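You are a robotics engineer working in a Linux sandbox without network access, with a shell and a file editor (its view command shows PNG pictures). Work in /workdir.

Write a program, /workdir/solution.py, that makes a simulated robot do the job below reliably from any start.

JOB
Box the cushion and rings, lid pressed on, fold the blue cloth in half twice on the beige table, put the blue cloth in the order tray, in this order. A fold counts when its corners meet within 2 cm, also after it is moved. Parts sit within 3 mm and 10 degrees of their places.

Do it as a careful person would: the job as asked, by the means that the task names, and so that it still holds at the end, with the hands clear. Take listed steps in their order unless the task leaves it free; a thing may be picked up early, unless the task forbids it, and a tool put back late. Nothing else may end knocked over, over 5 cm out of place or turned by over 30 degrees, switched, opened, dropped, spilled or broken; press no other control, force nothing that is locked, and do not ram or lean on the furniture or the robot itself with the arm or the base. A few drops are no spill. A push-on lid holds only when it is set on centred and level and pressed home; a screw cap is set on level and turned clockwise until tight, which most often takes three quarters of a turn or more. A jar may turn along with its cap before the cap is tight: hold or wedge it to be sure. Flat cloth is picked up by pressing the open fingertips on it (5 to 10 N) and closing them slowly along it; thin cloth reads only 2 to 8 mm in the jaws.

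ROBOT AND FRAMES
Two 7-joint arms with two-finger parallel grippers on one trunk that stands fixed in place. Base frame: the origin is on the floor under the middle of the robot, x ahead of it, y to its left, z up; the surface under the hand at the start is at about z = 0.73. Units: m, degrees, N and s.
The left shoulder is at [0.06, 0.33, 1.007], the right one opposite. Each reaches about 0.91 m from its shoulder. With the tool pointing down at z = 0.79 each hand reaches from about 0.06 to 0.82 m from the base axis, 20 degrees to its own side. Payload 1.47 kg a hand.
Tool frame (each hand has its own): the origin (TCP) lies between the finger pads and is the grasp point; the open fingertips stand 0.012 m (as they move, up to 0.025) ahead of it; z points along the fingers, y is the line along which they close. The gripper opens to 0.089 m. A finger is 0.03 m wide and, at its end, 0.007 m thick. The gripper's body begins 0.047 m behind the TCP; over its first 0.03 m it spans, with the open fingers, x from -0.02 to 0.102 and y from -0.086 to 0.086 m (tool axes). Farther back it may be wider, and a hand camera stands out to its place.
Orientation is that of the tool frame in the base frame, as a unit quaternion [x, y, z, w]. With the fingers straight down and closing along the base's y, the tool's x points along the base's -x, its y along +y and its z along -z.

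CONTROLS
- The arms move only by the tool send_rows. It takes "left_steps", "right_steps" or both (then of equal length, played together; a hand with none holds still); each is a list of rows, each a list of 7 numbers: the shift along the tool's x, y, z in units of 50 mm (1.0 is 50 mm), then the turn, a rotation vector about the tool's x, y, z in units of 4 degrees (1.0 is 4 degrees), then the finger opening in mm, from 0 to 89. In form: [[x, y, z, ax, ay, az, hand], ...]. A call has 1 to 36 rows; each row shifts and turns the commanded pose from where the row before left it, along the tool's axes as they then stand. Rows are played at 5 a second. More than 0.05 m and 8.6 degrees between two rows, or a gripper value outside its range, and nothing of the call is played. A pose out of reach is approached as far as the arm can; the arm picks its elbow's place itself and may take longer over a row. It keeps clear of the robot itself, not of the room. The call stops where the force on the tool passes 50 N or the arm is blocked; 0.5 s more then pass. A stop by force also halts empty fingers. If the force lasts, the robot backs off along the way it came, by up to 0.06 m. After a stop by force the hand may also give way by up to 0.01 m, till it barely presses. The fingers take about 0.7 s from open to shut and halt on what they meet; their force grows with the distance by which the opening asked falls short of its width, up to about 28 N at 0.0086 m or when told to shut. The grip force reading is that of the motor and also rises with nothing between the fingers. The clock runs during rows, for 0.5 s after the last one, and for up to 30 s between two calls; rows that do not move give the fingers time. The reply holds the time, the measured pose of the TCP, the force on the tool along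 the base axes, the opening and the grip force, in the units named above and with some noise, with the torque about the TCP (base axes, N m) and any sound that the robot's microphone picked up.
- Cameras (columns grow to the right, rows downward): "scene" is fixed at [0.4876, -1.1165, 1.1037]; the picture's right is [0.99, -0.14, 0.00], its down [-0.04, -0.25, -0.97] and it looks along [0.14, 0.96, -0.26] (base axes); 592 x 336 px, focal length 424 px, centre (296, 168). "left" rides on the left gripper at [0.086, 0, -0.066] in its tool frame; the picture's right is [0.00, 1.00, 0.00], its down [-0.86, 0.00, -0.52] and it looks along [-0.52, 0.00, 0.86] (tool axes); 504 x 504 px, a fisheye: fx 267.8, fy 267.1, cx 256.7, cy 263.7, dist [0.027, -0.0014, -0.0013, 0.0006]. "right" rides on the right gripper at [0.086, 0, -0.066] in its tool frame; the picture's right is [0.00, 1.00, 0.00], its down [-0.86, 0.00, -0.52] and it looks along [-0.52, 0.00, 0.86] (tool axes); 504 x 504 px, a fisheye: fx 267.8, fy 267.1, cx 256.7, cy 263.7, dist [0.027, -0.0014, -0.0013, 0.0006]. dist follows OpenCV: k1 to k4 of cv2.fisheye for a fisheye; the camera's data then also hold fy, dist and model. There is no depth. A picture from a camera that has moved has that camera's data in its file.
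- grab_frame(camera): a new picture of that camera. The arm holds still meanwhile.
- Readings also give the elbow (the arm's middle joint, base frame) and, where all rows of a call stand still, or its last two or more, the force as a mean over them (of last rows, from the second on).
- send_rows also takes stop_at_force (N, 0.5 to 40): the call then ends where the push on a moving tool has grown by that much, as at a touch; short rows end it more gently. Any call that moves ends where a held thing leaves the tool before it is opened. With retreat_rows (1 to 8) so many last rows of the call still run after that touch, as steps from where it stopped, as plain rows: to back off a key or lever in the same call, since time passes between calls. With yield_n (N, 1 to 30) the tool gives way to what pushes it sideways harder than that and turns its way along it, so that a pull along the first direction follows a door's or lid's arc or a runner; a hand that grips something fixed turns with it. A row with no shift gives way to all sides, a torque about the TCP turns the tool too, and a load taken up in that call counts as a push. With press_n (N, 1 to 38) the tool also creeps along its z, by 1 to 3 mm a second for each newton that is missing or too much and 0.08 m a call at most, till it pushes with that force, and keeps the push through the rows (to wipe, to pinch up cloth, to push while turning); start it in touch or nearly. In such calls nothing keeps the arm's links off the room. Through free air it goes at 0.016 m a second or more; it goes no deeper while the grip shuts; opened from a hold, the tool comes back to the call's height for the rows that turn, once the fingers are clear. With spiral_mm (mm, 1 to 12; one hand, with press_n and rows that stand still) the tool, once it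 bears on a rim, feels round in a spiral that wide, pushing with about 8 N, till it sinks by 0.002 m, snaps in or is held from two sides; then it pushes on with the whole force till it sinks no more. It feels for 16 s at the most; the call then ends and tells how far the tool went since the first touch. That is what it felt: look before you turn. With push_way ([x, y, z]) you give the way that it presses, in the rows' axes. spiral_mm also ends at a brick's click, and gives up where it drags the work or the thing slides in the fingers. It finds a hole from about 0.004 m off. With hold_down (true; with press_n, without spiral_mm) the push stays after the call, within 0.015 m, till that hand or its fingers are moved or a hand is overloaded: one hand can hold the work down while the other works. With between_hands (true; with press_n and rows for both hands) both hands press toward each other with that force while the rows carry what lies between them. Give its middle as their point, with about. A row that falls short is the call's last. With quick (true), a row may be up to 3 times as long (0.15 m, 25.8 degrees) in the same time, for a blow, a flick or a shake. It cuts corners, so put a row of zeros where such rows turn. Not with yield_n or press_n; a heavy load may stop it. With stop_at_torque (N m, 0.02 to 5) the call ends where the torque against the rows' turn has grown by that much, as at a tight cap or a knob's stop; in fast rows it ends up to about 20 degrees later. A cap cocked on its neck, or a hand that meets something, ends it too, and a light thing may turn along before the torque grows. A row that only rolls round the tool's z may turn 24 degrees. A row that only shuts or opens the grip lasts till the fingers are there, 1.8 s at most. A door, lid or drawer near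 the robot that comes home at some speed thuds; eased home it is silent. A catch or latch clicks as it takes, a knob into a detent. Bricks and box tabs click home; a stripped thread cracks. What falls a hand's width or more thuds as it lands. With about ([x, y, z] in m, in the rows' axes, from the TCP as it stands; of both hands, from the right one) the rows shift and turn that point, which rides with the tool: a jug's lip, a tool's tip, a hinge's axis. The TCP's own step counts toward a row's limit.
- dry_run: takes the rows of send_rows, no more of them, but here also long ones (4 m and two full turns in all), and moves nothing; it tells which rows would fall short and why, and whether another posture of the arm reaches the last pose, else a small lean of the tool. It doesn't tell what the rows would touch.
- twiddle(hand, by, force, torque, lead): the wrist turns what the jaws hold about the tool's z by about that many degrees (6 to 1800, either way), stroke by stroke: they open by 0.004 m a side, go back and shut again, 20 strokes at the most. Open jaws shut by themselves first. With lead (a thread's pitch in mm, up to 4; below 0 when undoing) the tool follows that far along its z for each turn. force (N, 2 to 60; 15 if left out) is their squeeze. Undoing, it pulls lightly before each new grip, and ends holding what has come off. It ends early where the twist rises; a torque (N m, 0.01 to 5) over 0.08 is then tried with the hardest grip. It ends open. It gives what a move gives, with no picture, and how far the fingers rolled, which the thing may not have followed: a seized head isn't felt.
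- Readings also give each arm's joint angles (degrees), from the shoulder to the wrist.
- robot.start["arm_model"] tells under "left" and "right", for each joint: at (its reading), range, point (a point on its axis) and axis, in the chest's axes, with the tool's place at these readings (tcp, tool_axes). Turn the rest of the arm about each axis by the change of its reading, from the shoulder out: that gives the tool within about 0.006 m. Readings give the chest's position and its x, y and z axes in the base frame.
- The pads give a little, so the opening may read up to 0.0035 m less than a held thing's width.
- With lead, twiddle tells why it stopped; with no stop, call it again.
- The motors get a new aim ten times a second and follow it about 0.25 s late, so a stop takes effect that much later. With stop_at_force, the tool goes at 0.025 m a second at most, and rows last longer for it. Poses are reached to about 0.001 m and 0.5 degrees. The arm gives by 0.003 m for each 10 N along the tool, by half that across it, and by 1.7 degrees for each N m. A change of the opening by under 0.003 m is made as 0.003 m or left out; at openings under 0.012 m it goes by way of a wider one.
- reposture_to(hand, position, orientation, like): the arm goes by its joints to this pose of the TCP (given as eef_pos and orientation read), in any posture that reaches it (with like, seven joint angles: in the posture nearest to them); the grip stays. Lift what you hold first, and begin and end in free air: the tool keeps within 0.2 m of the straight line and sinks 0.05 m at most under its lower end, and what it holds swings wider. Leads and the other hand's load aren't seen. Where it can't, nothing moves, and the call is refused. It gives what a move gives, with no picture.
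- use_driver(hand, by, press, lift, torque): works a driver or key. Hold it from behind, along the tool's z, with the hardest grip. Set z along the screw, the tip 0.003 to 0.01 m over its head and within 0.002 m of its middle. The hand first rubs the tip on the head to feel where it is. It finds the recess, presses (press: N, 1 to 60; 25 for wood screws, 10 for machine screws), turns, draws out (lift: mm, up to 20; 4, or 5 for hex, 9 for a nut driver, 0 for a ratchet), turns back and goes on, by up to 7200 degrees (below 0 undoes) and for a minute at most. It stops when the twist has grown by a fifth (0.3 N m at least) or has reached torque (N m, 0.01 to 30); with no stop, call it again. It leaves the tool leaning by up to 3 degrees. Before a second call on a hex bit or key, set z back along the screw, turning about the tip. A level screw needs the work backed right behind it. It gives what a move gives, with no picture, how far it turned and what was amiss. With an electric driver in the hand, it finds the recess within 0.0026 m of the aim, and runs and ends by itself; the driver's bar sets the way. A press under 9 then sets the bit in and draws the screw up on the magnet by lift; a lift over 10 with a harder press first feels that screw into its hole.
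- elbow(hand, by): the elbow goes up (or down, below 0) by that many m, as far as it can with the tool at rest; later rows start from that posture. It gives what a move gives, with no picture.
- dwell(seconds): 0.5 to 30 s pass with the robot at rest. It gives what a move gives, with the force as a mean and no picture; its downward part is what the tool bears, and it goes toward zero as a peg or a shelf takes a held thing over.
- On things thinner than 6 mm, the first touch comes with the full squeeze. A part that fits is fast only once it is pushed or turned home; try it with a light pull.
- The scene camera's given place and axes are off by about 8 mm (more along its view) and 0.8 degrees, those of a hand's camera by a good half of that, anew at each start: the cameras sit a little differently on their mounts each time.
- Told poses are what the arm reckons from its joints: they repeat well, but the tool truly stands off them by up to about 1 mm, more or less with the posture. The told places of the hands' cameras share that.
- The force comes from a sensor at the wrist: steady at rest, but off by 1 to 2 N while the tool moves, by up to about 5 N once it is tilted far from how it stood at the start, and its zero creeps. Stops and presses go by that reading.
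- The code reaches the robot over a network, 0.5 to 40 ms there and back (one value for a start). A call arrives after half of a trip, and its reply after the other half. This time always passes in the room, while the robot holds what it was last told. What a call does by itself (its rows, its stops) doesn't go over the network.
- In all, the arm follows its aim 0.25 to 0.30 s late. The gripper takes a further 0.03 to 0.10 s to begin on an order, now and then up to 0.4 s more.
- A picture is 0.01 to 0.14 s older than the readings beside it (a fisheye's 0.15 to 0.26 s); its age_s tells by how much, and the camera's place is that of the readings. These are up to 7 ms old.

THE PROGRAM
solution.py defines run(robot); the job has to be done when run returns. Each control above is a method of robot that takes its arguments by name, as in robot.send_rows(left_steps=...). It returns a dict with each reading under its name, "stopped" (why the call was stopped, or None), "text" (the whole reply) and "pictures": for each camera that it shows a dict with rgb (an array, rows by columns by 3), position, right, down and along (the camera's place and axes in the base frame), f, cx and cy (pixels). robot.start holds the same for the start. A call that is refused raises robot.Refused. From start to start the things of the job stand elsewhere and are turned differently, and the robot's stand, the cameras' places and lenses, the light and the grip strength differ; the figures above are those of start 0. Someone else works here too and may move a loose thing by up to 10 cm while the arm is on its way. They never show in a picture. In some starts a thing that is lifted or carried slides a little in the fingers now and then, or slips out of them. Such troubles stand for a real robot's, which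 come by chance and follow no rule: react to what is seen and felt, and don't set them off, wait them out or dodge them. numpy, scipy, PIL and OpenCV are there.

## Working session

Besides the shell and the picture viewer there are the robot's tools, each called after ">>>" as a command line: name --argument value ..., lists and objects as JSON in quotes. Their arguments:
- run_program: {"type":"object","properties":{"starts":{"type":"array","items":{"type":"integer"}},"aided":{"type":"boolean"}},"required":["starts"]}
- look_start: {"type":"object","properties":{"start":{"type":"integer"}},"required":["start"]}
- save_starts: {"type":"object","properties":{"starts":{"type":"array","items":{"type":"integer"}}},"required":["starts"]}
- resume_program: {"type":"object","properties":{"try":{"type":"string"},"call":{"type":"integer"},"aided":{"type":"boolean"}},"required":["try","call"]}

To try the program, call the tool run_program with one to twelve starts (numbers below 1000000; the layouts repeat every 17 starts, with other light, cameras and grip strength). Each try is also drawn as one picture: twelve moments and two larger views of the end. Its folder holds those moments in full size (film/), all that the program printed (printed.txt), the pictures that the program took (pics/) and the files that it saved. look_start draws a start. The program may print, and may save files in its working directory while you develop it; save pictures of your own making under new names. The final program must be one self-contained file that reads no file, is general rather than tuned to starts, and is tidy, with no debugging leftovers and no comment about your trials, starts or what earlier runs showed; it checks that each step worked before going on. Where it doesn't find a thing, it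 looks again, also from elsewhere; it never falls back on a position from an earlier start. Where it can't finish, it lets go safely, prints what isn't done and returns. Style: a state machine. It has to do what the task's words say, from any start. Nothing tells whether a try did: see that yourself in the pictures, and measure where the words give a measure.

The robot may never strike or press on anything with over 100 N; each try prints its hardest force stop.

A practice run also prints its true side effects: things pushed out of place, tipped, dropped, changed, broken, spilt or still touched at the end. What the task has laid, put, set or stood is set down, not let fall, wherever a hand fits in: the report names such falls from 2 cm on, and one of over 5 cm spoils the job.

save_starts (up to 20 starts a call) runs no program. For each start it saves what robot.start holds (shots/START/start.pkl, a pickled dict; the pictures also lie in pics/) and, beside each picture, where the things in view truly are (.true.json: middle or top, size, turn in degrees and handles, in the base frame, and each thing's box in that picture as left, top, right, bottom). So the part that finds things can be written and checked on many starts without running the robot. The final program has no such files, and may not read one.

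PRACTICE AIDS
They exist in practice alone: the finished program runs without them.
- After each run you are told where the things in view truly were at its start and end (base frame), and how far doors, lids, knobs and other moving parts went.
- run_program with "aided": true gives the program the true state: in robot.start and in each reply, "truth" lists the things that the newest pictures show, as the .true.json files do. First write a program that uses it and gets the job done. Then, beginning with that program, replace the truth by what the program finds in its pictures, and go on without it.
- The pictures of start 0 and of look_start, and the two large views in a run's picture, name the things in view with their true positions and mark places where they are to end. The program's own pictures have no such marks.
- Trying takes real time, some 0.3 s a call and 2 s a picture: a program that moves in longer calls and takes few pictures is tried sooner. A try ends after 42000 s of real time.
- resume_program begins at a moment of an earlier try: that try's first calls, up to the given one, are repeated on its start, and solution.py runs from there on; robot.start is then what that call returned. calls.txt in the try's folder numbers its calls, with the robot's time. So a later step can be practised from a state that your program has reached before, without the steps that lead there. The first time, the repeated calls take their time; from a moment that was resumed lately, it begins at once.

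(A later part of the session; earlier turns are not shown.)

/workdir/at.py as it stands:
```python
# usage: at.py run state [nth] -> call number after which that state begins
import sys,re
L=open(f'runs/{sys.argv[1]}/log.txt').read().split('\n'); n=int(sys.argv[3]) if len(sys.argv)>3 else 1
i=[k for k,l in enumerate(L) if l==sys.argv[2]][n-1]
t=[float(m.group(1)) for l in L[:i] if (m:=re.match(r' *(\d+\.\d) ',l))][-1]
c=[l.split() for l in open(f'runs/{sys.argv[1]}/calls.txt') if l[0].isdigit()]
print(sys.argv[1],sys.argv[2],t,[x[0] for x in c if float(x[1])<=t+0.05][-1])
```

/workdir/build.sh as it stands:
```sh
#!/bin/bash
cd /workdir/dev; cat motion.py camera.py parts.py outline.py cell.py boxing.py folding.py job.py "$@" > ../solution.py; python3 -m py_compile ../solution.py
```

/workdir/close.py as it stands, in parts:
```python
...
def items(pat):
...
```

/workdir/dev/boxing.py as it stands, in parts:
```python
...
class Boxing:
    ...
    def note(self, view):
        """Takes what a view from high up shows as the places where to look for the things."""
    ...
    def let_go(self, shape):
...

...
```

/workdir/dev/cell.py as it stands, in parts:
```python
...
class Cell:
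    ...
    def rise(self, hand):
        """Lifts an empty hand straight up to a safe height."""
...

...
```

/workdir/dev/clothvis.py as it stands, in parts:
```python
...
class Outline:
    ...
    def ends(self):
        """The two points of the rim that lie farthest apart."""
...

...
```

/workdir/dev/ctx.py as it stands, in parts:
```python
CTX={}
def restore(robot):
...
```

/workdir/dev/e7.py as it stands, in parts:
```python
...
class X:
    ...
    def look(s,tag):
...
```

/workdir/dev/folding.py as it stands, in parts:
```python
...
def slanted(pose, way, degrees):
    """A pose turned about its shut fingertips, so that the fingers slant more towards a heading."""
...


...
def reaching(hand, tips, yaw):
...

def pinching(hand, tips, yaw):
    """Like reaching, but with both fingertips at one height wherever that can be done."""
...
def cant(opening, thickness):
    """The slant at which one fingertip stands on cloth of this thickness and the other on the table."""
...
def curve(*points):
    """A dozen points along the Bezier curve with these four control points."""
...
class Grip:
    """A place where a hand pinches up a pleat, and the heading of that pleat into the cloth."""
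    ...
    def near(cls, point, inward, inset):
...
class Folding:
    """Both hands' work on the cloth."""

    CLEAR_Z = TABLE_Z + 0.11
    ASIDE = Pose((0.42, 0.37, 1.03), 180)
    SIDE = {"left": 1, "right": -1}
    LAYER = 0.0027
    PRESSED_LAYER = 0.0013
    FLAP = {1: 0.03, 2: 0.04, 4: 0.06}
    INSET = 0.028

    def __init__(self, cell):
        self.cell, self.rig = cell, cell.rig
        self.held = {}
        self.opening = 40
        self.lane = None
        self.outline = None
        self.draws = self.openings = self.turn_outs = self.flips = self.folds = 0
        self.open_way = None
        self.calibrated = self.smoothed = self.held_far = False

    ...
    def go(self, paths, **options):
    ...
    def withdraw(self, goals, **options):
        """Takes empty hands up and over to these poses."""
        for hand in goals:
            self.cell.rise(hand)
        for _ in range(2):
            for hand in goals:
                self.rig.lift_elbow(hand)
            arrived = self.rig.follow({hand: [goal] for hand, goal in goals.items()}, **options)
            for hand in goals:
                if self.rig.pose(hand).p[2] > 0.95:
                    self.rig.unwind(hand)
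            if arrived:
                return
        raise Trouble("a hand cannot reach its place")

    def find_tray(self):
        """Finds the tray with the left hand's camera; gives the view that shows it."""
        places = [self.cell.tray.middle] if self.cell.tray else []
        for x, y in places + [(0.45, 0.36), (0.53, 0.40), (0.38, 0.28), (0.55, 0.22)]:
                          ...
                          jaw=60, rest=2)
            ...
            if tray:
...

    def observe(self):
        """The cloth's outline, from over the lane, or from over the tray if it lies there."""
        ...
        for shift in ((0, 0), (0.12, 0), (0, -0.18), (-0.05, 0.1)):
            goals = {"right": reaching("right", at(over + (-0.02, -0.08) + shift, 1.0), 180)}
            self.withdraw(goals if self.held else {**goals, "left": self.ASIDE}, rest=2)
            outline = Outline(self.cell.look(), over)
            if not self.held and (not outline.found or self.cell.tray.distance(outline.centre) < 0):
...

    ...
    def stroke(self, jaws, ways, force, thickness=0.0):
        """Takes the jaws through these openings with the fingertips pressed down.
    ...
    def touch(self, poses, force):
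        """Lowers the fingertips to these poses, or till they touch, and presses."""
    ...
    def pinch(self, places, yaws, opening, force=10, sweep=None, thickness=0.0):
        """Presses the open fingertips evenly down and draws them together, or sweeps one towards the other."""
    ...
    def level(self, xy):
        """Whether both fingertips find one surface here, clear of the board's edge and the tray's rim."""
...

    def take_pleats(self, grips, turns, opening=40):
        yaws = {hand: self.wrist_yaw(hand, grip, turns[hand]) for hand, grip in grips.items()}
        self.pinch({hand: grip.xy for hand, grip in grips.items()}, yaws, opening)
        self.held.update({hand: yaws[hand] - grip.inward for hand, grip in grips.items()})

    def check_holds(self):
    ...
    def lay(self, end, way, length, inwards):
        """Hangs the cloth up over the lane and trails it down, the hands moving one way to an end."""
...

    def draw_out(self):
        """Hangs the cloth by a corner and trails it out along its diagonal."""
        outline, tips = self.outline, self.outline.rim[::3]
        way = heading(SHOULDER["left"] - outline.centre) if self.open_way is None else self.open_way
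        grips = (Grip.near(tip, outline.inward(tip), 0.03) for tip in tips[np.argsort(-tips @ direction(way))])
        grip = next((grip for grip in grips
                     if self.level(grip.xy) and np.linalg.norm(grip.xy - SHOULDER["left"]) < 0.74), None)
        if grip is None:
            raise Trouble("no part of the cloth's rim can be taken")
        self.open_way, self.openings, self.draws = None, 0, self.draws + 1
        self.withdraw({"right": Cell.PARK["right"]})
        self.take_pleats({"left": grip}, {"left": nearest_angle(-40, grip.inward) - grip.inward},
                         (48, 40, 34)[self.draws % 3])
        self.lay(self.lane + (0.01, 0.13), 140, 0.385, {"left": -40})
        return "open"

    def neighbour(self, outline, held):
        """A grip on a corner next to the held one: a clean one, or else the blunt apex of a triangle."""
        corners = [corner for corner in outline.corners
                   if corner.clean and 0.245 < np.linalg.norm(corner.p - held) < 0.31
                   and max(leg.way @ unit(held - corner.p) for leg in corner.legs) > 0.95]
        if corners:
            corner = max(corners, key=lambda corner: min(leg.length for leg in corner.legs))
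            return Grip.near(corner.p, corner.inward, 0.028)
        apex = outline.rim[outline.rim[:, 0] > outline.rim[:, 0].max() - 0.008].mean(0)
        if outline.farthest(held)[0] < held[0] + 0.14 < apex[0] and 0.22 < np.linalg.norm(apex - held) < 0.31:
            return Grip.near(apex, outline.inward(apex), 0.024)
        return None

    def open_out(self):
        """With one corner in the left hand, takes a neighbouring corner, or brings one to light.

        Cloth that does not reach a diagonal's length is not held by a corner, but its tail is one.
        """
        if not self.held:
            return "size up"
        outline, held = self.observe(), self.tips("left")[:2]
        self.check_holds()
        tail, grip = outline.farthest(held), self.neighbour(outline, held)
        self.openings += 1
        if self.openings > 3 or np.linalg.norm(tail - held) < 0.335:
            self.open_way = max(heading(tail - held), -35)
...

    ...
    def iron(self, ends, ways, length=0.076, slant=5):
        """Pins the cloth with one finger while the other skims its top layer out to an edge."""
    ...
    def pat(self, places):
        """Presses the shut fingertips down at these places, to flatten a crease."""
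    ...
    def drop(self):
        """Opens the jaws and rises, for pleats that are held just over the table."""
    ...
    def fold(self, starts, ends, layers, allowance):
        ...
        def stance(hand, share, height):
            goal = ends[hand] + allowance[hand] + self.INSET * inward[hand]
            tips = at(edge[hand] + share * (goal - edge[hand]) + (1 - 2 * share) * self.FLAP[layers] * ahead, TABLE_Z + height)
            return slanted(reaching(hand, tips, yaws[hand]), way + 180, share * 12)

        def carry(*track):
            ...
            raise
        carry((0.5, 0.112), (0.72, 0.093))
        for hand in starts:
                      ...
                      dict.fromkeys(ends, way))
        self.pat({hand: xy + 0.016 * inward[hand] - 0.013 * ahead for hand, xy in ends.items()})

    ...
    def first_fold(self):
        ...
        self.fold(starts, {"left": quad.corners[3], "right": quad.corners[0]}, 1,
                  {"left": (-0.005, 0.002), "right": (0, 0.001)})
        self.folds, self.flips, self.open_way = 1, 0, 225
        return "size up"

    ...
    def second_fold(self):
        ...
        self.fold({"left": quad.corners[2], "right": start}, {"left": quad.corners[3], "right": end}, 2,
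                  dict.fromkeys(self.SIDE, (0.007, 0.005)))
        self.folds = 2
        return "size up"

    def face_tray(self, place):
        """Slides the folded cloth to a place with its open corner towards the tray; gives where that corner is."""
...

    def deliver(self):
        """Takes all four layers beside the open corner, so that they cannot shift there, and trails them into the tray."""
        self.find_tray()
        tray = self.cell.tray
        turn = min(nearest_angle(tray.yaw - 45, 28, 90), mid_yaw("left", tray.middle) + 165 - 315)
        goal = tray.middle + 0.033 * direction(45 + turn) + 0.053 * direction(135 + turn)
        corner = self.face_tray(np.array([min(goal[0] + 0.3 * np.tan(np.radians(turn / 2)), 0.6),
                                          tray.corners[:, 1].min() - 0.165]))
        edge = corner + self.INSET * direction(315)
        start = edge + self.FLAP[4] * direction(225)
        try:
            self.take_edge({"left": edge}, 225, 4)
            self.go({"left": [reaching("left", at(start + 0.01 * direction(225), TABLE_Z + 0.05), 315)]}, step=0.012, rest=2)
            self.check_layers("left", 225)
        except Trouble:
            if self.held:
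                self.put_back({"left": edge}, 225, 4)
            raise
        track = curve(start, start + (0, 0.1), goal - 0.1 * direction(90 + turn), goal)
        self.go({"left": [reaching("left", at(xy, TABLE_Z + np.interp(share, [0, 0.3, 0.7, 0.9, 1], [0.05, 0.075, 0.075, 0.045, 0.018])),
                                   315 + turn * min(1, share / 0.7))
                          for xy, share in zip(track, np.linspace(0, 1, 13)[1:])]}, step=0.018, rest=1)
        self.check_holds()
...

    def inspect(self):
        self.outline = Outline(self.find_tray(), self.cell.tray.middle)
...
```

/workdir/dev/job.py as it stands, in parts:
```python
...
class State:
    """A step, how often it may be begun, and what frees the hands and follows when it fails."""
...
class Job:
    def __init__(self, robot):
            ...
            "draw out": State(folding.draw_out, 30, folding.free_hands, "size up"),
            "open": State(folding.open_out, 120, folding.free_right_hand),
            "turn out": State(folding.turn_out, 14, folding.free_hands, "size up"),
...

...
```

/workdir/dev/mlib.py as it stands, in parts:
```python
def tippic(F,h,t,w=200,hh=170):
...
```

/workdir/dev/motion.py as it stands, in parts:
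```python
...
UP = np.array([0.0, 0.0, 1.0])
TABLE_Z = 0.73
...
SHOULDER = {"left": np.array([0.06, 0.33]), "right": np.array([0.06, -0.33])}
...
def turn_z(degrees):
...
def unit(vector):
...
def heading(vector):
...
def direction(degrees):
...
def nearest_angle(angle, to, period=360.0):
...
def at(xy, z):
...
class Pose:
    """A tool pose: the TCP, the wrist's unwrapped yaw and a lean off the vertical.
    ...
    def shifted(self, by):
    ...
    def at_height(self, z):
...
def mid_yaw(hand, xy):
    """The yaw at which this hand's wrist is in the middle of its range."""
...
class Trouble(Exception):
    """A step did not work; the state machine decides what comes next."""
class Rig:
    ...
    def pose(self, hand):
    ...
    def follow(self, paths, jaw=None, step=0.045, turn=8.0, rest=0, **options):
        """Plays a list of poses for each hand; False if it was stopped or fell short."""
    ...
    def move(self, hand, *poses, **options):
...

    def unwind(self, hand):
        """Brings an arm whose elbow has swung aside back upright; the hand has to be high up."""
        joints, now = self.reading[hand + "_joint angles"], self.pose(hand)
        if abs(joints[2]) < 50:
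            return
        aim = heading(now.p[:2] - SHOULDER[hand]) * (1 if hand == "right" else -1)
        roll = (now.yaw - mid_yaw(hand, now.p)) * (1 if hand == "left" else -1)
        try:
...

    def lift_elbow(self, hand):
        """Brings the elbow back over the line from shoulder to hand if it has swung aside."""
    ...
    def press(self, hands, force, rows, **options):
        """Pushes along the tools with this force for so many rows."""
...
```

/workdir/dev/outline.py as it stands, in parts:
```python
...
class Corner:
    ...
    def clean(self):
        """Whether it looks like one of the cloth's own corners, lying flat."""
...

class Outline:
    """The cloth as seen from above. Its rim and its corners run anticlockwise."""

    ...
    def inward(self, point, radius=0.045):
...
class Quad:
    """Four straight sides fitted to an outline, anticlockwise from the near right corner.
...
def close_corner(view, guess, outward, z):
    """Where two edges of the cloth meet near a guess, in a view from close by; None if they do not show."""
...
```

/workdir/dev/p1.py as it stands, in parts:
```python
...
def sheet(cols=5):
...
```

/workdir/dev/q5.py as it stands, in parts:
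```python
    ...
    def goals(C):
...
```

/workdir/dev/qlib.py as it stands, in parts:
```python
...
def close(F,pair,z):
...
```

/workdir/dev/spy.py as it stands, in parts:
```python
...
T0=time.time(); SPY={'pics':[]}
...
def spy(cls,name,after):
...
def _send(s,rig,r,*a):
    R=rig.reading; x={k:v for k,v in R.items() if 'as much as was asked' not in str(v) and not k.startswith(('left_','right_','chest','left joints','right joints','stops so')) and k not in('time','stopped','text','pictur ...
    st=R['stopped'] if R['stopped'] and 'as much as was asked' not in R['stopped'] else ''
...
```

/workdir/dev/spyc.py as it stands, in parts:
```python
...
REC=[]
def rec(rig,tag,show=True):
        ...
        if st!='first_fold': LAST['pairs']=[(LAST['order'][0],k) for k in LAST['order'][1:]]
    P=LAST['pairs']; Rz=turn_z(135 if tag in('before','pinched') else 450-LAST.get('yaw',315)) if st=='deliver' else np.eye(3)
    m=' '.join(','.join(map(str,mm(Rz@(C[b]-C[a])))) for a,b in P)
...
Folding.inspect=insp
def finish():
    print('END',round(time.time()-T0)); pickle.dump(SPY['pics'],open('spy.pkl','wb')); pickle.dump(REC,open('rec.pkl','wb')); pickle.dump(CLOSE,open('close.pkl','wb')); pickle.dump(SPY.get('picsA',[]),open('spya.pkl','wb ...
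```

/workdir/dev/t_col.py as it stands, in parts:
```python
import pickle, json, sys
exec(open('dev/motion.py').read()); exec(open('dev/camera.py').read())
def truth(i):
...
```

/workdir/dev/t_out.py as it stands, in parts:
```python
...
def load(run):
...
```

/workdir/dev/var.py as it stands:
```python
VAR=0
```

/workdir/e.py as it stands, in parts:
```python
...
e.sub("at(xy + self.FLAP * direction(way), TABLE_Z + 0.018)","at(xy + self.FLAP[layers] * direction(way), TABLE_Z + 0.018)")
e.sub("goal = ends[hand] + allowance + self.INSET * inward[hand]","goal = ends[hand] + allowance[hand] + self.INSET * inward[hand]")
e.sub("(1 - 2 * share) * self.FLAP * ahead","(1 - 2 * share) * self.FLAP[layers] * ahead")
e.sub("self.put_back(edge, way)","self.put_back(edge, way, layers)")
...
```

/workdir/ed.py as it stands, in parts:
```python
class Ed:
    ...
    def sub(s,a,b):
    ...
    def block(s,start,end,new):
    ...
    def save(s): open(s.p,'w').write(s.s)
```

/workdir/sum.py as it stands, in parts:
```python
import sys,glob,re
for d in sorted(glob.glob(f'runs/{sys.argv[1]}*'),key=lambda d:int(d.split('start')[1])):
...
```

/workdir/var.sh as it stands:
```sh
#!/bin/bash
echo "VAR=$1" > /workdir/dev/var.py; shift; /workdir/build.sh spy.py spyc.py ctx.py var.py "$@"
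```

View /workdir/v/a.png

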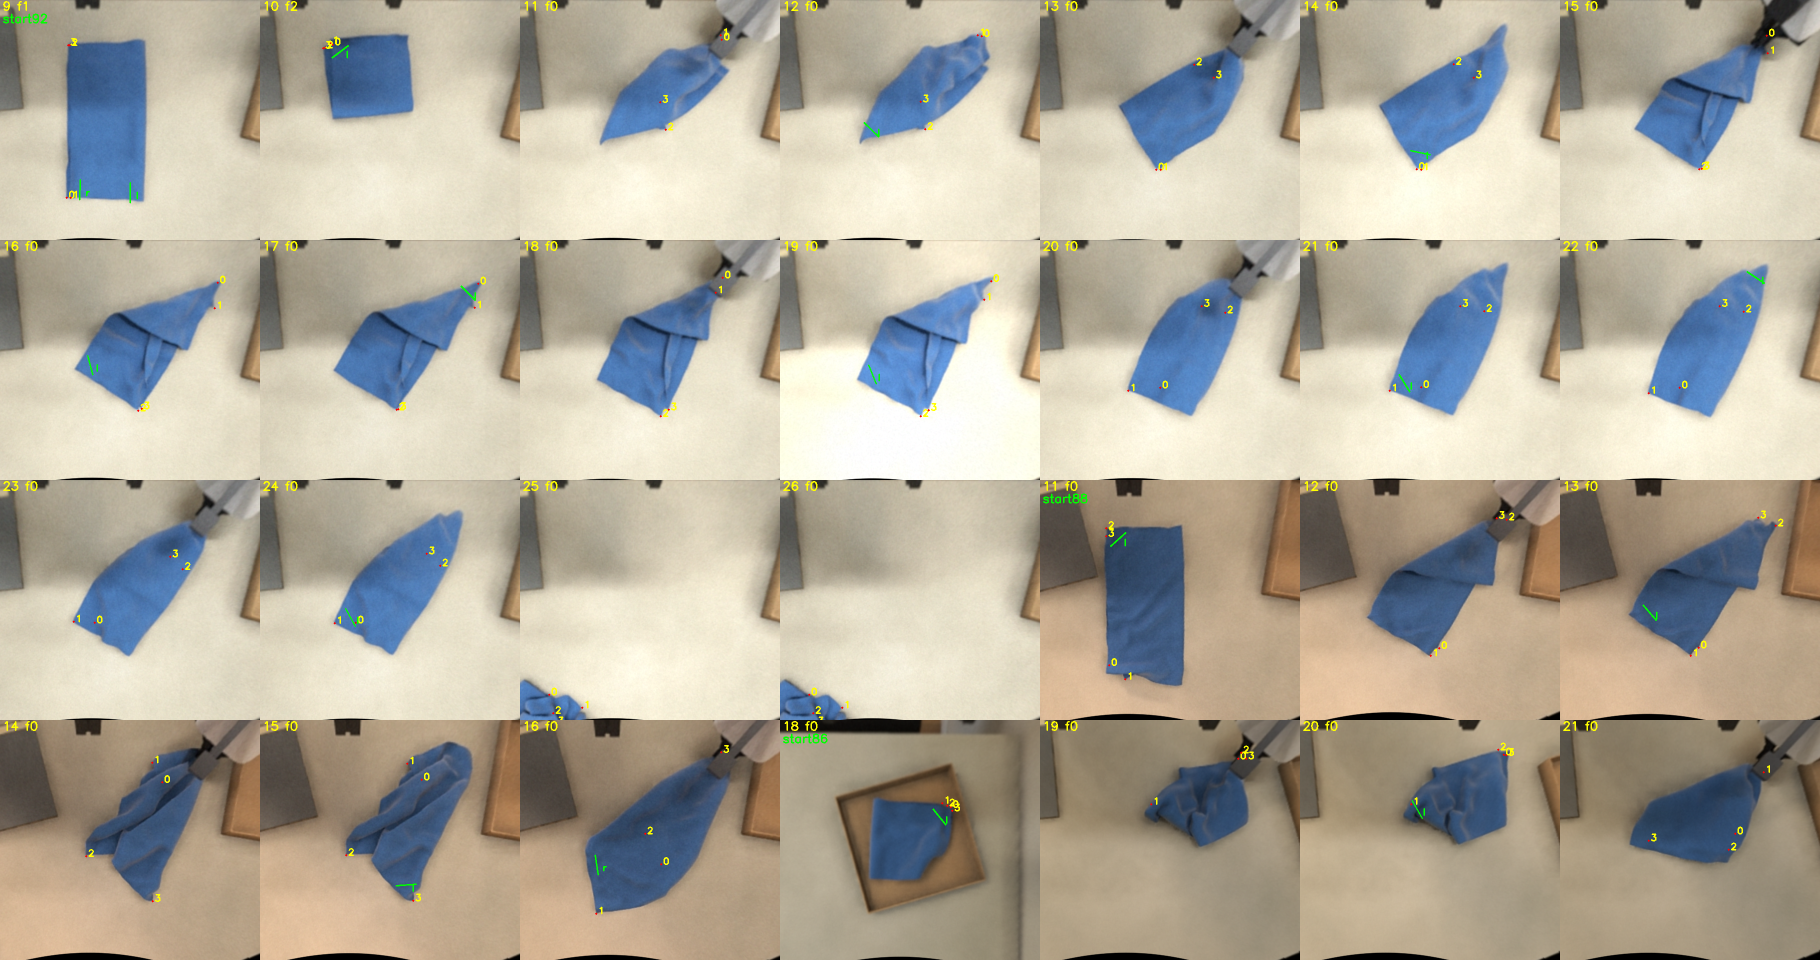

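```bash
cd /workdir && grep -n -m3 "hardest" runs/105_start85/log.txt; sed -n 98,110p runs/105_start85/log.txt | cut -c1-220; grep -n -m1 "101 N" runs/105_start85/log.txt; grep -v "send {'hardest press of base, trunk or arm so far': '[0-9]* N'} $" runs/105_start85/log.txt | grep -B8 "0.505" | cut -c1-220; grep -l hardest runs/*/log.txt | tr '\n' ' '; head -c 600 runs/105_start85/calls.txt
```

```text
106: 537.4 send {'the left forearm leant on something, up to 101 N': '', 'hardest press of base, trunk or arm so far': '101 N', 'stopped in row 12 (left hand)': 'the arm was blocked (forearm on something outside); the commanded pose is now the measured one'} stopped in row 12 (left hand): the arm was blocked (forearm on something outside); the commanded pose is now the measured one
107: 541.0 send {'hardest press of base, trunk or arm so far': '101 N'} 
111: 544.3 send {'hardest press of base, trunk or arm so far': '101 N'} 
 476.5 pinch l 9.5mm 28N r 2.4mm 28N
 481.4 sight left 2,-1
 481.4 sight right -3,-1
 492.0   first_ dropped  9,0,3 19,-2,20 slid 6,-4 -4,-1
 506.1   first_ ironed   6,0,3 15,-2,19 slid 4,-4 -5,-1
 519.9   first_ ironed   3,-1,2 9,1,14 slid 4,-2 -7,-2
 530.4   first_ ironed   3,-1,2 7,2,9 slid 0,-2 -7,-2
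size up
 537.4 send {'the left forearm leant on something, up to 101 N': '', 'hardest press of base, trunk or arm so far': '101 N', 'stopped in row 12 (left hand)': 'the arm was blocked (forearm on something outside); the comman
 541.0 send {'hardest press of base, trunk or arm so far': '101 N'} 
 541.0 observe top8 cover 0.55 true [311, 4, 308, 12] quad [157, 319, 154, 311] flaw 6
   elbow y up to 0.503
turn strip
106: 537.4 send {'the left forearm leant on something, up to 101 N': '', 'hardest press of base, trunk or arm so far': '101 N', 'stopped in row 12 (left hand)': 'the arm was blocked (forearm on something outside); the commanded pose is now the measured one'} stopped in row 12 (left hand): the arm was blocked (forearm on something outside); the commanded pose is now the measured one
1012.3 sight left 0,-1
1012.3 sight right 1,-3
1018.9   first_ dropped  24,-4,13 2,-6,17 slid -12,2 6,1
1034.5   first_ ironed   15,-2,16 2,-7,16 slid -10,2 8,0
1048.5   first_ ironed   13,-3,16 2,-5,15 slid -10,1 9,1
1059.3   first_ ironed   14,-2,13 12,-9,56 slid -36,2 10,2
size up
1066.6 observe top23 cover 0.55 true [307, 15, 303, 19] quad [154, 318, 156, 316] flaw 6
   elbow y up to 0.505
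runs/011_start0/log.txt runs/029_start12/log.txt runs/029_start9/log.txt runs/099_start80/log.txt runs/105_start85/log.txt 1 5.6 s send_rows
2 6.7 s send_rows
3 6.7 s grab_frame
4 9.0 s send_rows
5 9.0 s grab_frame
6 11.7 s send_rows
7 11.7 s grab_frame
8 13.3 s send_rows
9 13.3 s grab_frame
10 14.6 s send_rows
11 16.9 s send_rows
12 17.7 s send_rows
13 18.6 s send_rows
14 20.1 s send_rows
15 23.1 s send_rows
16 23.1 s grab_frame
17 24.3 s send_rows
18 26.2 s send_rows
19 27.4 s send_rows
20 29.3 s send_rows
21 30.9 s send_rows
22 32.0 s send_rows
23 33.5 s send_rows
24 33.6 s grab_frame
25 37.1 s send_rows
26 37.1 s grab_frame
27 40.3 s send_rows
28 40.3 s grab_frame
29 43.7 s send_rows
30 43.7 s grab_frame
31 46
```

```bash
cd /workdir && cat dev/cell.py
```

```text
# --------------------------------------------------------------------------
# The work cell: the arms, their cameras and what stands fixed
# --------------------------------------------------------------------------

class Cell:
    TRAVEL_Z = TABLE_Z + 0.105
    PARK = {"left": Pose((0.40, 0.34, 1.03), 180), "right": Pose((0.42, -0.33, 1.03), 180)}

    def __init__(self, robot):
        self.rig = Rig(robot)
        self.mounts = {hand: np.zeros(6) for hand in SHOULDER}
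        self.table = Table()
        self.board = None
        self.tray = None

    def look(self, hand="right"):
        """A view from a hand's camera. The table's colour is known as the right one shows it."""
        return View(self.rig.picture(hand), self.mounts[hand], self.table,
                    self.table.colour if hand == "right" else None)

    def rise(self, hand):
        """Lifts an empty hand straight up to a safe height."""
        for _ in range(3):
            now = self.rig.pose(hand)
            if now.p[2] > self.TRAVEL_Z - 0.003 or self.rig.move(hand, now.at_height(self.TRAVEL_Z), step=0.02):
                return

    def travel(self, hand, goal, jaw=None):
        """Goes up to a safe height, across, and down to the goal."""
        now = self.rig.pose(hand)
        path = [now.at_height(self.TRAVEL_Z)] if now.p[2] < self.TRAVEL_Z - 0.003 else []
        path += [goal.at_height(self.TRAVEL_Z)] if goal.p[2] < self.TRAVEL_Z else []
        if not self.rig.move(hand, *path, goal, jaw=jaw, rest=2):
            raise Trouble(self.rig.reading["stopped"] or f"the {hand} hand cannot reach its place")

    def look_from(self, pose):
        self.travel("right", pose)
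        return self.look()
```

```bash
cd /workdir && grep -m2 -B6 "leant" runs/099_start80/log.txt | cut -c1-200; python3 - <<'E'
import pickle,glob,numpy as np
for d in ['runs/105_start93','runs/105_start87']:
    P=pickle.load(open(d+'/spy.pkl','rb'))
    for t,c,pic,T,R in P:
        print(f"{t:.0f} {c[0]}",np.round(R['left_eef_pos'],2),np.round(R['left_joint angles']).astype(int),np.round(R['left_elbow'],2))
    break
s=pickle.load(open(glob.glob('shots/*/start.pkl')[0],'rb'))
print(s['arm_model']['left'])
E
```

```text
size up
1405.0 observe top39 cover 0.88
draw out
1422.8 pinch l 1.6mm 2N
1428.4 send {'stopped in row 25 (left hand)': 'the held thing left the tool; the commanded pose is now the measured one'} stopped in row 25 (left hand): the held thing left the tool; the commanded pos
  trouble: stopped in row 25 (left hand): the held thing left the tool; the commanded pose is now the measured one
1447.1 send {'the left wrist leant on something, up to 43 N': '', 'hardest press of base, trunk or arm so far': '34 N', 'stopped in row 13 (left hand)': 'the arm was blocked; the commanded pose is now
1448.7 send {'the left wrist leant on something, up to 7 N': '', 'hardest press of base, trunk or arm so far': '34 N'} 
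222 l [0.43 0.34 1.03] [  0 -21  -1 127   0  74  -1] [0.   0.33 1.3 ]
224 r [0.42 0.37 1.03] [ -2 -23  -4 129  -1  74  -5] [-0.    0.33  1.3 ]
258 r [0.39 0.24 0.77] [  3   1  12 155  -1  24 -24] [0.12 0.32 1.3 ]
298 r [0.4  0.25 0.77] [  2   2  11 154  -1  24 -60] [0.12 0.32 1.3 ]
345 r [0.42 0.37 1.03] [  4 -23  -9 129  -4  74  -2] [-0.01  0.34  1.3 ]
390 r [0.42 0.37 1.03] [  5 -23  -9 129  -4  74  -3] [-0.01  0.34  1.3 ]
393 l [0.72 0.31 0.83] [  2  45  -2  75   2  60 -90] [0.3  0.32 1.18]
396 l [0.67 0.29 0.89] [ 15  33 -14  87   9  62 -32] [0.26 0.29 1.23]
399 l [0.67 0.24 0.82] [ 26  40 -22  88  17  56  29] [0.27 0.25 1.2 ]
401 l [0.72 0.21 0.83] [ 29  52 -31  70  26  65  87] [0.3  0.23 1.15]
403 l [0.71 0.21 0.88] [ 29  48 -31  66  24  72  88] [0.29 0.24 1.17]
405 l [0.68 0.22 0.82] [ 29  42 -26  86  20  57  44] [0.27 0.24 1.2 ]
405 r [0.68 0.22 0.82] [ 29  42 -26  86  20  57  44] [0.27 0.24 1.2 ]
419 r [0.61 0.23 0.85] [ 43  28 -36 108  21  48  86] [0.21 0.23 1.25]
422 l [0.51 0.23 0.85] [ 56   4 -44 138   2  31 102] [0.12 0.3  1.3 ]
422 r [0.51 0.23 0.85] [ 56   4 -44 138   2  31 102] [0.12 0.3  1.3 ]
478 r [0.42 0.37 1.03] [ -6 -22   0 128   0  74  -6] [-0.    0.32  1.3 ]
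500 r [0.42 0.37 1.03] [ 16 -24 -19 128  -7  75   1] [-0.    0.37  1.29]
507 r [0.42 0.37 1.03] [ 16 -24 -19 128  -7  75   1] [-0.    0.37  1.29]
515 r [0.42 0.37 1.03] [ 16 -24 -19 128  -7  75   1] [-0.    0.37  1.29]
517 r [0.42 0.37 1.03] [ 16 -24 -18 129  -8  74   1] [-0.    0.37  1.29]
524 r [0.42 0.37 1.03] [ 16 -24 -18 129  -8  74   1] [-0.01  0.37  1.29]
533 r [0.42 0.37 1.03] [ 16 -24 -18 129  -8  74   1] [-0.01  0.37  1.29]
550 r [0.59 0.12 0.84] [ 21  23  -4 110  24  42  88] [0.21 0.27 1.26]
553 l [0.49 0.12 0.85] [ 25   6  -2 136  27  26  88] [0.13 0.3  1.29]
553 r [0.49 0.12 0.85] [ 25   6  -2 136  27  26  88] [0.13 0.3  1.29]
595 r [0.42 0.37 1.03] [ 19 -24 -21 128  -9  75   2] [-0.01  0.37  1.29]
602 r [0.42 0.37 1.03] [ 19 -24 -21 128  -9  75   2] [-0.01  0.37  1.29]
604 r [0.42 0.37 1.03] [ 19 -24 -21 128  -9  75   2] [-0.01  0.37  1.29]
606 r [0.42 0.37 1.03] [ 19 -24 -21 128  -9  75   2] [-0.01  0.37  1.29]
616 r [0.42 0.37 1.03] [ 19 -24 -22 129  -9  74   2] [-0.01  0.37  1.29]
619 l [0.51 0.43 1.03] [ 18  -5 -29 111  -2  74 -10] [0.09 0.35 1.3 ]
646 l [0.55 0.18 0.83] [ 21  19  -4 118   2  43 106] [0.2  0.28 1.27]
658 l [0.52 0.16 0.81] [ 29  18  -9 124   5  39 152] [0.19 0.27 1.27]
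700 l [0.51 0.43 1.03] [  6  -5 -17 111  -2  73 -11] [0.09 0.34 1.3 ]
704 l [0.5  0.52 0.83] [  0  15 -23 125   9  42  77] [0.18 0.35 1.28]
706 l [0.5  0.53 0.89] [  0   9 -25 122   5  51  78] [0.15 0.35 1.29]
{'at': [60.79, -21.4, -21.81, 118.49, -7.87, 81.57, -138.48], 'range': [[-175.0, 175.0], [-116.0, 118.0], [-175.0, 175.0], [-3.0, 181.0], [-175.0, 175.0], [-95.0, 178.0], [-175.0, 175.0]], 'point': [[0.06, 0.33, 0.0], [0.06, 0.33, 0.0], [0.0078, 0.4233, 0.2728], [0.047, 0.3932, 0.2906], [0.3162, 0.1692, 0.3164], [0.3162, 0.1692, 0.3164], [0.3731, 0.1188, 0.2195]], 'axis': [[0.0, 0.0, -1.0], [0.8728, 0.488, 0.0], [0.1781, -0.3185, -0.931], [0.6415, 0.755, -0.1356], [-0.7408, 0.6556, 0.1463], [0.6628, 0.7488, -0.0001], [-0.0003, 0.0003, 1.0]], 'slides': [False, False, False, False, False, False, False], 'tcp': [0.3731, 0.1187, 0.0697], 'tool_axes': [[-1.0, -0.0002, -0.0003], [-0.0002, 1.0, -0.0003], [0.0003, -0.0003, -1.0]]}
```

```bash
cd /workdir && cp dev/folding.py dev/folding_v7.py && cat ed.py && grep -n "unwind" dev/{boxing,cell,folding,job}.py && python3 at.py 105_start92 "draw out" 2; tail -22 dev/ctx.py | cut -c1-260
```

```text
class Ed:
    def __init__(s,p): s.p='/workdir/dev/'+p; s.s=open(s.p).read()
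    def sub(s,a,b):
        assert s.s.count(a)==1,(s.s.count(a),a); s.s=s.s.replace(a,b)
    def block(s,start,end,new):
        assert s.s.count(start)==1,(s.s.count(start),start)
        i=s.s.index(start); j=s.s.index(end,i) if end else len(s.s); s.s=s.s[:i]+new+s.s[j:]
    def save(s): open(s.p,'w').write(s.s)
dev/boxing.py:369:        rig.unwind(self.HAND)
dev/folding.py:115:                    self.rig.unwind(hand)
105_start92 draw out 580.9 373
CTX={}
def restore(robot):
    sys.stdout=open('log.txt','w',1)
    job=Job(robot); cell,F=job.cell,job.folding
    p=np.array(robot.grab_frame(camera='scene')['pictures']['scene']['position'])
    c,lane,tm,th,ty,lm=CTX[min(CTX,key=lambda k:np.linalg.norm(p-k))]
    cell.mounts['right']=np.array(c[0]); cell.table.colour=np.array(c[1],np.float32); cell.table.corner=np.array(c[2]); cell.board=Patch(*c[3])
    cell.tray=Patch(tm,2*th[0],2*th[1],ty); F.lane=np.array([max(c[2][0]+0.08,0.33),lane[1]])
    print('CTX',repr(c)); print(f'lane {F.lane} tray {np.array(tm)} {np.array(th)} {ty}')
    if lm and robot.start['time']>0: cell.mounts['left']=np.array(lm); F.calibrated=True
    return job
```

```bash
cd /workdir && sed -n 360,372p dev/boxing.py && python3 - <<'E'
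from ed import Ed
m=Ed('motion.py')
m.block('    def unwind(self, hand):','        aim = heading',
'''    def unwind(self, hand):
        """Untwists an upper arm that has crept round, since its elbow would swing out sideways."""
        if abs(self.reading[hand + "_joint angles"][2]) < 40:
            return
        self.move(hand, self.pose(hand).at_height(max(self.pose(hand).p[2], TABLE_Z + 0.15)), step=0.02)
        joints, now = self.reading[hand + "_joint angles"], self.pose(hand)
''')
m.save()
f=Ed('folding.py')
f.sub('ASIDE = Pose((0.42, 0.37, 1.03), 180)','ASIDE = Pose((0.5, 0.37, 1.02), 180)')
f.sub('FLAP = {1: 0.03, 2: 0.04, 4: 0.06}','FLAP = {1: 0.03, 2: 0.04}')
f.sub('    INSET = 0.028\n','''    INSET = 0.028
    PLEATS = ((0.03, 40, 10), (0.052, 30, 7), (0.04, 26, 5.5))
    TRAY_TRACK = ((-0.185, 0.055), (-0.12, 0.088), (-0.06, 0.092), (0.01, 0.09), (0.055, 0.05), (0.085, 0.012))
''')
f.block('        for hand in goals:\n            self.cell.rise(hand)','    def find_tray',
'''        for _ in range(2):
            for hand in goals:
                self.cell.rise(hand)
                self.rig.unwind(hand)
                self.rig.lift_elbow(hand)
            if self.rig.follow({hand: [goal] for hand, goal in goals.items()}, **options):
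                return
        raise Trouble("a hand cannot reach its place")

''')
f.sub('''            goals = {"right": reaching("right", at(over + (-0.02, -0.08) + shift, 1.0), 180)}
            self.withdraw(goals if self.held else {**goals, "left": self.ASIDE}, rest=2)
''','''            if not self.held:
                self.withdraw({"left": self.ASIDE})
            self.withdraw({"right": reaching("right", at(over + (-0.02, -0.08) + shift, 1.0), 180)}, rest=2)
''')
f.block('        carry((0.5, 0.112), (0.72, 0.093))','        self.pat({hand: xy + 0.016',
'''        for track in (((0.5, 0.112), (0.72, 0.093)), ((0.9, 0.052), (1, 0.028)), ((0.97, 0.07), (1, 0.028))):
            carry(*track)
            seen = {hand: close_corner(self.cell.look(hand), ends[hand], way - 45 * self.SIDE[hand], z)
                    for hand in starts}
            shifts = {hand: xy - ends[hand] for hand, xy in seen.items() if xy is not None}
            ends.update({hand: seen[hand] for hand in shifts})
            if track[-1][0] == 1 and all(shift @ ahead < 0.004 for shift in shifts.values()):
                break
        carry((1, z - TABLE_Z + 0.012))
        self.drop()
        self.iron({hand: xy + allowance + self.INSET * inward[hand] for hand, xy in ends.items()},
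                  dict.fromkeys(ends, way))
''')
f.sub('ends[hand] + allowance[hand] + self.INSET * inward[hand]\n            tips','ends[hand] + allowance + self.INSET * inward[hand]\n            tips')
f.sub(''', 1,
                  {"left": (-0.005, 0.002), "right": (0, 0.001)})''',', 1, (-0.005, 0.004))')
f.sub(''', 2,
                  dict.fromkeys(self.SIDE, (0.007, 0.005)))''',', 2, (0.007, -0.003))')
f.block('    def face_tray(self, place):','    def inspect(self):',
'''    def deliver(self):
        """Squeezes the corner where the creases meet, and draws the cloth low over a corner of the tray."""
        corner, outward = Quad(self.outline).corner(2)
        self.find_tray()
        tray = self.cell.tray
        ahead = direction(nearest_angle(tray.yaw + 45, 110, 90))
        place, gate = corner - 0.027 * direction(outward), tray.middle - 0.22 * ahead
        self.pinch({"left": place}, {"left": outward}, 89, 4)
        track = [at(xy, TABLE_Z + 0.015)
                 for xy in curve(place, place + 0.07 * direction(outward), gate - 0.07 * ahead, gate)]
        track += [at(tray.middle + along * ahead, TABLE_Z + height) for along, height in self.TRAY_TRACK]
        path, tail = [], place - 0.1 * direction(outward)
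        for tips in track:
            tail = tips[:2] + 0.1 * unit(tail - tips[:2])
            path.append(reaching("left", tips, heading(tips[:2] - tail)))
        self.go({"left": path}, step=0.018, rest=1)
        self.check_holds()
        self.drop()
        self.open_way = heading(-ahead)
        return "inspect"

''')
f.block('    def draw_out(self):','    def neighbour(',
'''    def draw_out(self):
        """Hangs the cloth by a corner and trails it out along its diagonal.

        Each time the pinch is another: a light one further inside takes only the top layer of a pile.
        """
        outline, tips = self.outline, self.outline.rim[::3]
        inset, opening, force = self.PLEATS[self.draws % len(self.PLEATS)]
        way = self.open_way
        if way is None:
            corner = plainest(outline.corners) if outline.cover > 0.55 else None
            way = heading((corner.p if corner else SHOULDER["left"]) - outline.centre)
        grips = (Grip.near(tip, outline.inward(tip), inset) for tip in tips[np.argsort(-tips @ direction(way))])
        grip = next((grip for grip in grips
                     if self.level(grip.xy) and np.linalg.norm(grip.xy - SHOULDER["left"]) < 0.74), None)
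        if grip is None:
            return "fetch"
        self.openings, self.draws = 0, self.draws + 1
        self.withdraw({"right": Cell.PARK["right"]})
        self.take_pleats({"left": grip}, {"left": nearest_angle(-40, grip.inward) - grip.inward}, opening, force)
        self.open_way = None
        self.lay(self.lane + (0.01, 0.13), 140, 0.415 - inset, {"left": -40})
        self.diagonal = 0.365 - inset
        return "open"

    def fetch(self):
        """Drags cloth that the left hand cannot take back into the lane with the right hand."""
        inside = self.outline.inside
        places = inside[np.argsort(np.linalg.norm(inside - self.outline.centre + (0.02, 0), axis=1))]
        place = next((xy for xy in places if self.level(xy)), places[0])
        self.take_pleats({"right": Grip(place, 0)}, {"right": 0}, 50)
        yaw = self.rig.pose("right").yaw
        self.go({"right": [reaching("right", at(xy, TABLE_Z + height), yaw)
                           for xy, height in ((place, 0.2), (self.lane + (0.2, 0), 0.2), (self.lane + (0.1, 0), 0.03))]},
                step=0.03)
        self.let_go(["right"])
        return "size up"

''')
f.sub('''    def take_pleats(self, grips, turns, opening=40):''','''    def take_pleats(self, grips, turns, opening=40, force=10):''')
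f.sub('for hand, grip in grips.items()}, yaws, opening)','for hand, grip in grips.items()}, yaws, opening, force)')
f.block('        corners = [corner for corner in outline.corners\n                   if corner.clean and','        apex =',
'''        corner = plainest(corner for corner in outline.corners if 0.245 < np.linalg.norm(corner.p - held) < 0.31
                          and max(leg.way @ unit(held - corner.p) for leg in corner.legs) > 0.95)
        if corner:
            return Grip.near(corner.p, corner.inward, 0.028)
''')
f.sub('np.linalg.norm(tail - held) < 0.335:','np.linalg.norm(tail - held) < self.diagonal - 0.02 * (self.openings > 1):')
f.sub('        self.open_way = None\n        self.calibrated','        self.open_way = self.diagonal = None\n        self.calibrated')
f.sub('''            self.folds = 0
            return "draw out"
        leeway''','''            self.folds, self.draws = 0, 1
            return "draw out"
        leeway''')
f.sub('''            self.folds = 0
            raise Trouble("the cloth does not lie''','''            self.folds, self.draws = 0, 1
            raise Trouble("the cloth does not lie''')
f.save()
o=Ed('outline.py')
o.sub('''class Outline:
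''','''def plainest(corners):
    """Of these corners, the clean one with the longest legs; None if none is clean."""
    return max((corner for corner in corners if corner.clean),
               key=lambda corner: min(leg.length for leg in corner.legs), default=None)


class Outline:
''')
o.save()
j=Ed('job.py')
j.sub('''            "open": State(''','''            "fetch": State(folding.fetch, 5, folding.free_hands, "size up"),
            "open": State(''')
j.save()
s=Ed('spyc.py')
s.block('def finish():',None,'''def pack(pic,ext):
    return {**pic,'rgb':cv2.imencode(ext,pic['rgb'])[1]} if pic['rgb'].ndim==3 else pic
def finish():
    print('END',round(time.time()-T0)); sys.stdout=sys.__stdout__; pickle.dump(REC,open('rec.pkl','wb'))
    for n,k in (('spy','pics'),('spya','picsA')): pickle.dump([(t,c,pack(p,'.jpg'),T,R) for t,c,p,T,R in SPY.get(k,[])],open(n+'.pkl','wb'))
    pickle.dump([{**c,'pic':pack(c['pic'],'.png')} for c in CLOSE],open('close.pkl','wb'))
''')
s.sub("Rz=turn_z(135 if tag in('before','pinched') else 450-LAST.get('yaw',315)) if st=='deliver'","Rz=turn_z(0 if tag in('before','pinched') else 45-LAST.get('yaw',45)) if st=='deliver'")
s.save()
s=Ed('spy.py'); s.sub("'stops so')","'stops so','hardest')"); s.save()
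E
cat >> dev/mlib.py <<'E'
def nudge(F,h,edge,outward,by=12,force=4,span=40,thick=0.006,floor=0.0,level=True,pics=True):
    rig=F.rig; xy=edge+(0.002-span/2000)*direction(outward); yaw=nearest_angle(outward+90,mid_yaw(h,xy),180)
    down=slanted(pinching(h,at(xy,TABLE_Z+floor+0.001),yaw),outward+180,cant(span,thick))
    F.withdraw({h:down.at_height(Cell.TRAVEL_Z)},jaw=span); F.go({h:[down.shifted(0.025*UP)]})
    F.touch({h:down},force); note(F,h,'touch')
    if level: rig.press([h],force,4,yield_n=1); note(F,h,'level')
    if pics: tippic(F,h,'down',260,220)
    F.stroke(np.linspace(span,span-by,round(by/4)+1)[1:],{h:outward},force,thick); note(F,h,'closed'); rec(rig,'nudging')
    if pics: tippic(F,h,'closed',260,220)
    F.go({h:[rig.pose(h).shifted(0.04*UP)]},step=0.013); rec(rig,'nudged')
E
cat > dev/q27.py <<'E'
def run(robot):
    job=restore(robot); F=job.folding; rig=F.rig; h='right'
    try:
        F.outline=F.observe(); Q=Quad(F.outline); LAST['state']='deliver'; LAST['order']=VAR.get('order'); rec(rig,'before')
        close(F,{h:Q.corner(0)},TABLE_Z+0.004); c=CLOSE[-1]['r']
        for out,o in VAR['n']:
            nudge(F,h,c+0.024*direction(out+(90 if out==270 else -90)),out,**o)
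            close(F,{h:Q.corner(0)},TABLE_Z+0.004); c=CLOSE[-1]['r']
    except Trouble as e: print('TROUBLE',e)
    finally: sheet(); finish()
E
python3 -c "
import pickle
R=pickle.load(open('runs/105_start92/rec.pkl','rb')); print(R[-1]['pairs'])"
```

```text
            if np.linalg.norm(now.p - self.origin.p) > 0.01:
                rig.move(self.HAND, now.at_height(Cell.TRAVEL_Z), self.origin.at_height(Cell.TRAVEL_Z),
                         self.origin.shifted(0.025 * UP), step=0.03)
                rig.move(self.HAND, self.origin.shifted(-0.02 * UP), step=0.003, stop_at_force=3)
            rig.set_jaws([self.HAND], min(89, 1000 * rig.width(self.HAND) + 12), 2)
        self.origin = None
        self.cell.rise(self.HAND)
        now = rig.pose(self.HAND)
        rig.move(self.HAND, Pose(at(now.p, TABLE_Z + 0.24), mid_yaw(self.HAND, now.p)), jaw=89, rest=2)
        rig.unwind(self.HAND)
        self.note(self.cell.look())

    def empty_pockets(self, view):
[(np.int64(3), np.int64(2)), (np.int64(3), np.int64(1)), (np.int64(3), np.int64(0))]
```

```bash
cd /workdir && sed -i 's/{h:outward},force,thick)/{h:outward},force,-thick)/' dev/mlib.py && ./var.sh "dict(order=[3,2,1,0],n=[(270,dict(by=16,span=52,force=4))])" qlib.py mlib.py q27.py && cat sh2.sh
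```

```text
#!/bin/bash
cd /workdir; date; F=""; for n in "$@"; do tail -q -n +3 runs/${n}_start*/log.txt | cut -c8-130; F="$F $(ls runs/${n}_*/sheet.png)"; done; rm -f v/a.png; python3 mont.py v/a.png 1 ${S:-0.75} $F
```

>>> resume_program --try "105_start92" --call 373 --aided true

```text
start 92: the program crashed; ended at 581 s after 1 calls; force stops 0; side effects: none; picture: runs/106_start92/film.png
truly, at the start (base frame, m): ring box middle [0.479, -0.032, 0.738], turned 5.0 degrees; ring cushion middle [0.529, -0.284, 0.747], turned -161.0 degrees; copper ring middle [0.385, -0.2, 0.75], turned -110.0 degrees; copper ring middle [0.526, -0.119, 0.741], turned -130.0 degrees; copper ring middle [0.311, -0.214, 0.75], turned 80.0 degrees; ring box lid middle [0.51, -0.215, 0.751], turned 177.0 degrees; blue cloth middle [0.482, 0.215, 0.746], its own corners [[0.531, 0.117, 0.731], [0.491, 0.215, 0.731], [0.406, 0.355, 0.731], [0.553, 0.213, 0.731]], 26% lying open; beige table top [0.646, 0.152, 0.73], turned 90.0 degrees; order tray top [0.44, 0.492, 0.734], turned -105.0 degrees; grey work board middle [0.38, -0.213, 0.737], turned -84.0 degrees; order tray middle [0.44, 0.492, 0.744], turned -105.0 degrees
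truly, at the end (base frame, m): ring box middle [0.692, -0.252, 0.738], turned -2.0 degrees; ring cushion middle [0.693, -0.252, 0.746], turned 179.0 degrees; copper ring middle [0.666, -0.251, 0.758], turned 179.0 degrees; copper ring middle [0.72, -0.253, 0.758], turned 179.0 degrees; copper ring middle [0.692, -0.252, 0.758], turned -1.0 degrees; ring box lid middle [0.692, -0.252, 0.762], turned 178.0 degrees; blue cloth middle [0.405, 0.084, 0.735], its own corners [[0.339, 0.013, 0.748], [0.336, 0.009, 0.745], [0.346, -0.002, 0.737], [0.347, -0.006, 0.731]], 26% lying open; beige table top [0.646, 0.152, 0.73], turned 90.0 degrees; order tray top [0.44, 0.492, 0.734], turned -105.0 degrees; order tray middle [0.44, 0.492, 0.744], turned -105.0 degrees; grey work board middle [0.38, -0.213, 0.737], turned -84.0 degrees
Traceback (most recent call last):
  File "solution.py", line 2292, in run
    job=restore(robot); F=job.folding; rig=F.rig; h='right'
  File "solution.py", line 2235, in restore
    c,lane,tm,th,ty,lm=CTX[min(CTX,key=lambda k:np.linalg.norm(p-k))]
                           ~~~^^^^^^^^^^^^^^^^^^^^^^^^^^^^^^^^^^^^^^
ValueError: min() iterable argument is empty
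```

```bash
cd /workdir; cat dev/mkctx.py 2>/dev/null | cut -c1-220 | head -24; ls runs/106_start92 runs/106_start92/pics | head -20; python3 -c "
import pickle
P=pickle.load(open('runs/105_start93/spy.pkl','rb'))
print([x for x in P[-1][3] if x['name']=='blue cloth'])"
```

```text
import glob,re,json,numpy as np
D={}
for r in sorted(glob.glob('/workdir/runs/*/log.txt')):
    log=open(r).read(); m=re.search(r'CTX (.*)',log); l=re.search(r'lane \[(.*?)\] tray \[(.*?)\] \[(.*?)\] (\S+)',log)
    j=glob.glob(r[:-7]+'pics/000_scene.json')
    if m and l and j and ('left mount' in log or tuple(np.round(json.load(open(j[0]))['position'],3).tolist()) not in D):
        f=lambda s:[float(x) for x in s.split()]
        D[tuple(np.round(json.load(open(j[0]))['position'],3).tolist())]=(eval(m.group(1)),f(l.group(1)),f(l.group(2)),f(l.group(3)),float(l.group(4)),(lambda k:[*np.array(f(k.group(1)))/1000,*np.radians(f(k.group(2)))] 
open('/workdir/dev/ctx.py','w').write('CTX='+repr(D)+'''
def restore(robot):
    sys.stdout=open('log.txt','w',1)
    job=Job(robot); cell,F=job.cell,job.folding
    p=np.array(robot.grab_frame(camera='scene')['pictures']['scene']['position'])
    c,lane,tm,th,ty,lm=CTX[min(CTX,key=lambda k:np.linalg.norm(p-k))]
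    cell.mounts['right']=np.array(c[0]); cell.table.colour=np.array(c[1],np.float32); cell.table.corner=np.array(c[2]); cell.board=Patch(*c[3])
    cell.tray=Patch(tm,2*th[0],2*th[1],ty); F.lane=np.array([max(c[2][0]+0.08,0.33),lane[1]])
    print('CTX',repr(c)); print(f'lane {F.lane} tray {np.array(tm)} {np.array(th)} {ty}')
    if lm and robot.start['time']>0: cell.mounts['left']=np.array(lm); F.calibrated=True
    return job
''')
print(len(D))
runs/106_start92:
calls.txt
film
film.png
log.txt
pics
printed.txt
solution.py

runs/106_start92/pics:
421_right.json
421_right.png
422_scene.json
422_scene.png
[{'name': 'blue cloth', 'centre': [0.523, 0.456, 0.742], 'corners': [[0.427, 0.418, 0.744], [0.575, 0.358, 0.742], [0.613, 0.465, 0.755], [0.484, 0.552, 0.743]], 'top_z': 0.76, 'own_corners': [[0.484, 0.552, 0.743], [0.494, 0.543, 0.735], [0.494, 0.546, 0.736], [0.487, 0.552, 0.735]], 'lies_open': 0.24}]
```

```bash
cd /workdir && python3 - <<'E'
s=open('dev/mkctx.py').read()
s=s.replace("import glob,re","import sys,glob,re").replace("glob.glob('/workdir/runs/*/log.txt')","glob.glob(f'/workdir/runs/{sys.argv[1]}/log.txt')")
i=s.index("    j=glob"); j=s.index("        f=lambda")
s=s[:i]+"    if m and l:\n"+s[j:]
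s=s.replace("D[tuple(np.round(json.load(open(j[0]))['position'],3).tolist())]","D[0]")
s=s.replace("    p=np.array(robot.grab_frame(camera='scene')['pictures']['scene']['position'])\n","").replace("CTX[min(CTX,key=lambda k:np.linalg.norm(p-k))]","CTX[0]")
open('dev/mkctx.py','w').write(s)
E
python3 dev/mkctx.py 105_start92; ./var.sh "dict(order=[3,2,1,0],n=[(270,dict(by=16,span=52,force=4))])" qlib.py mlib.py q27.py
```

```text
1
```

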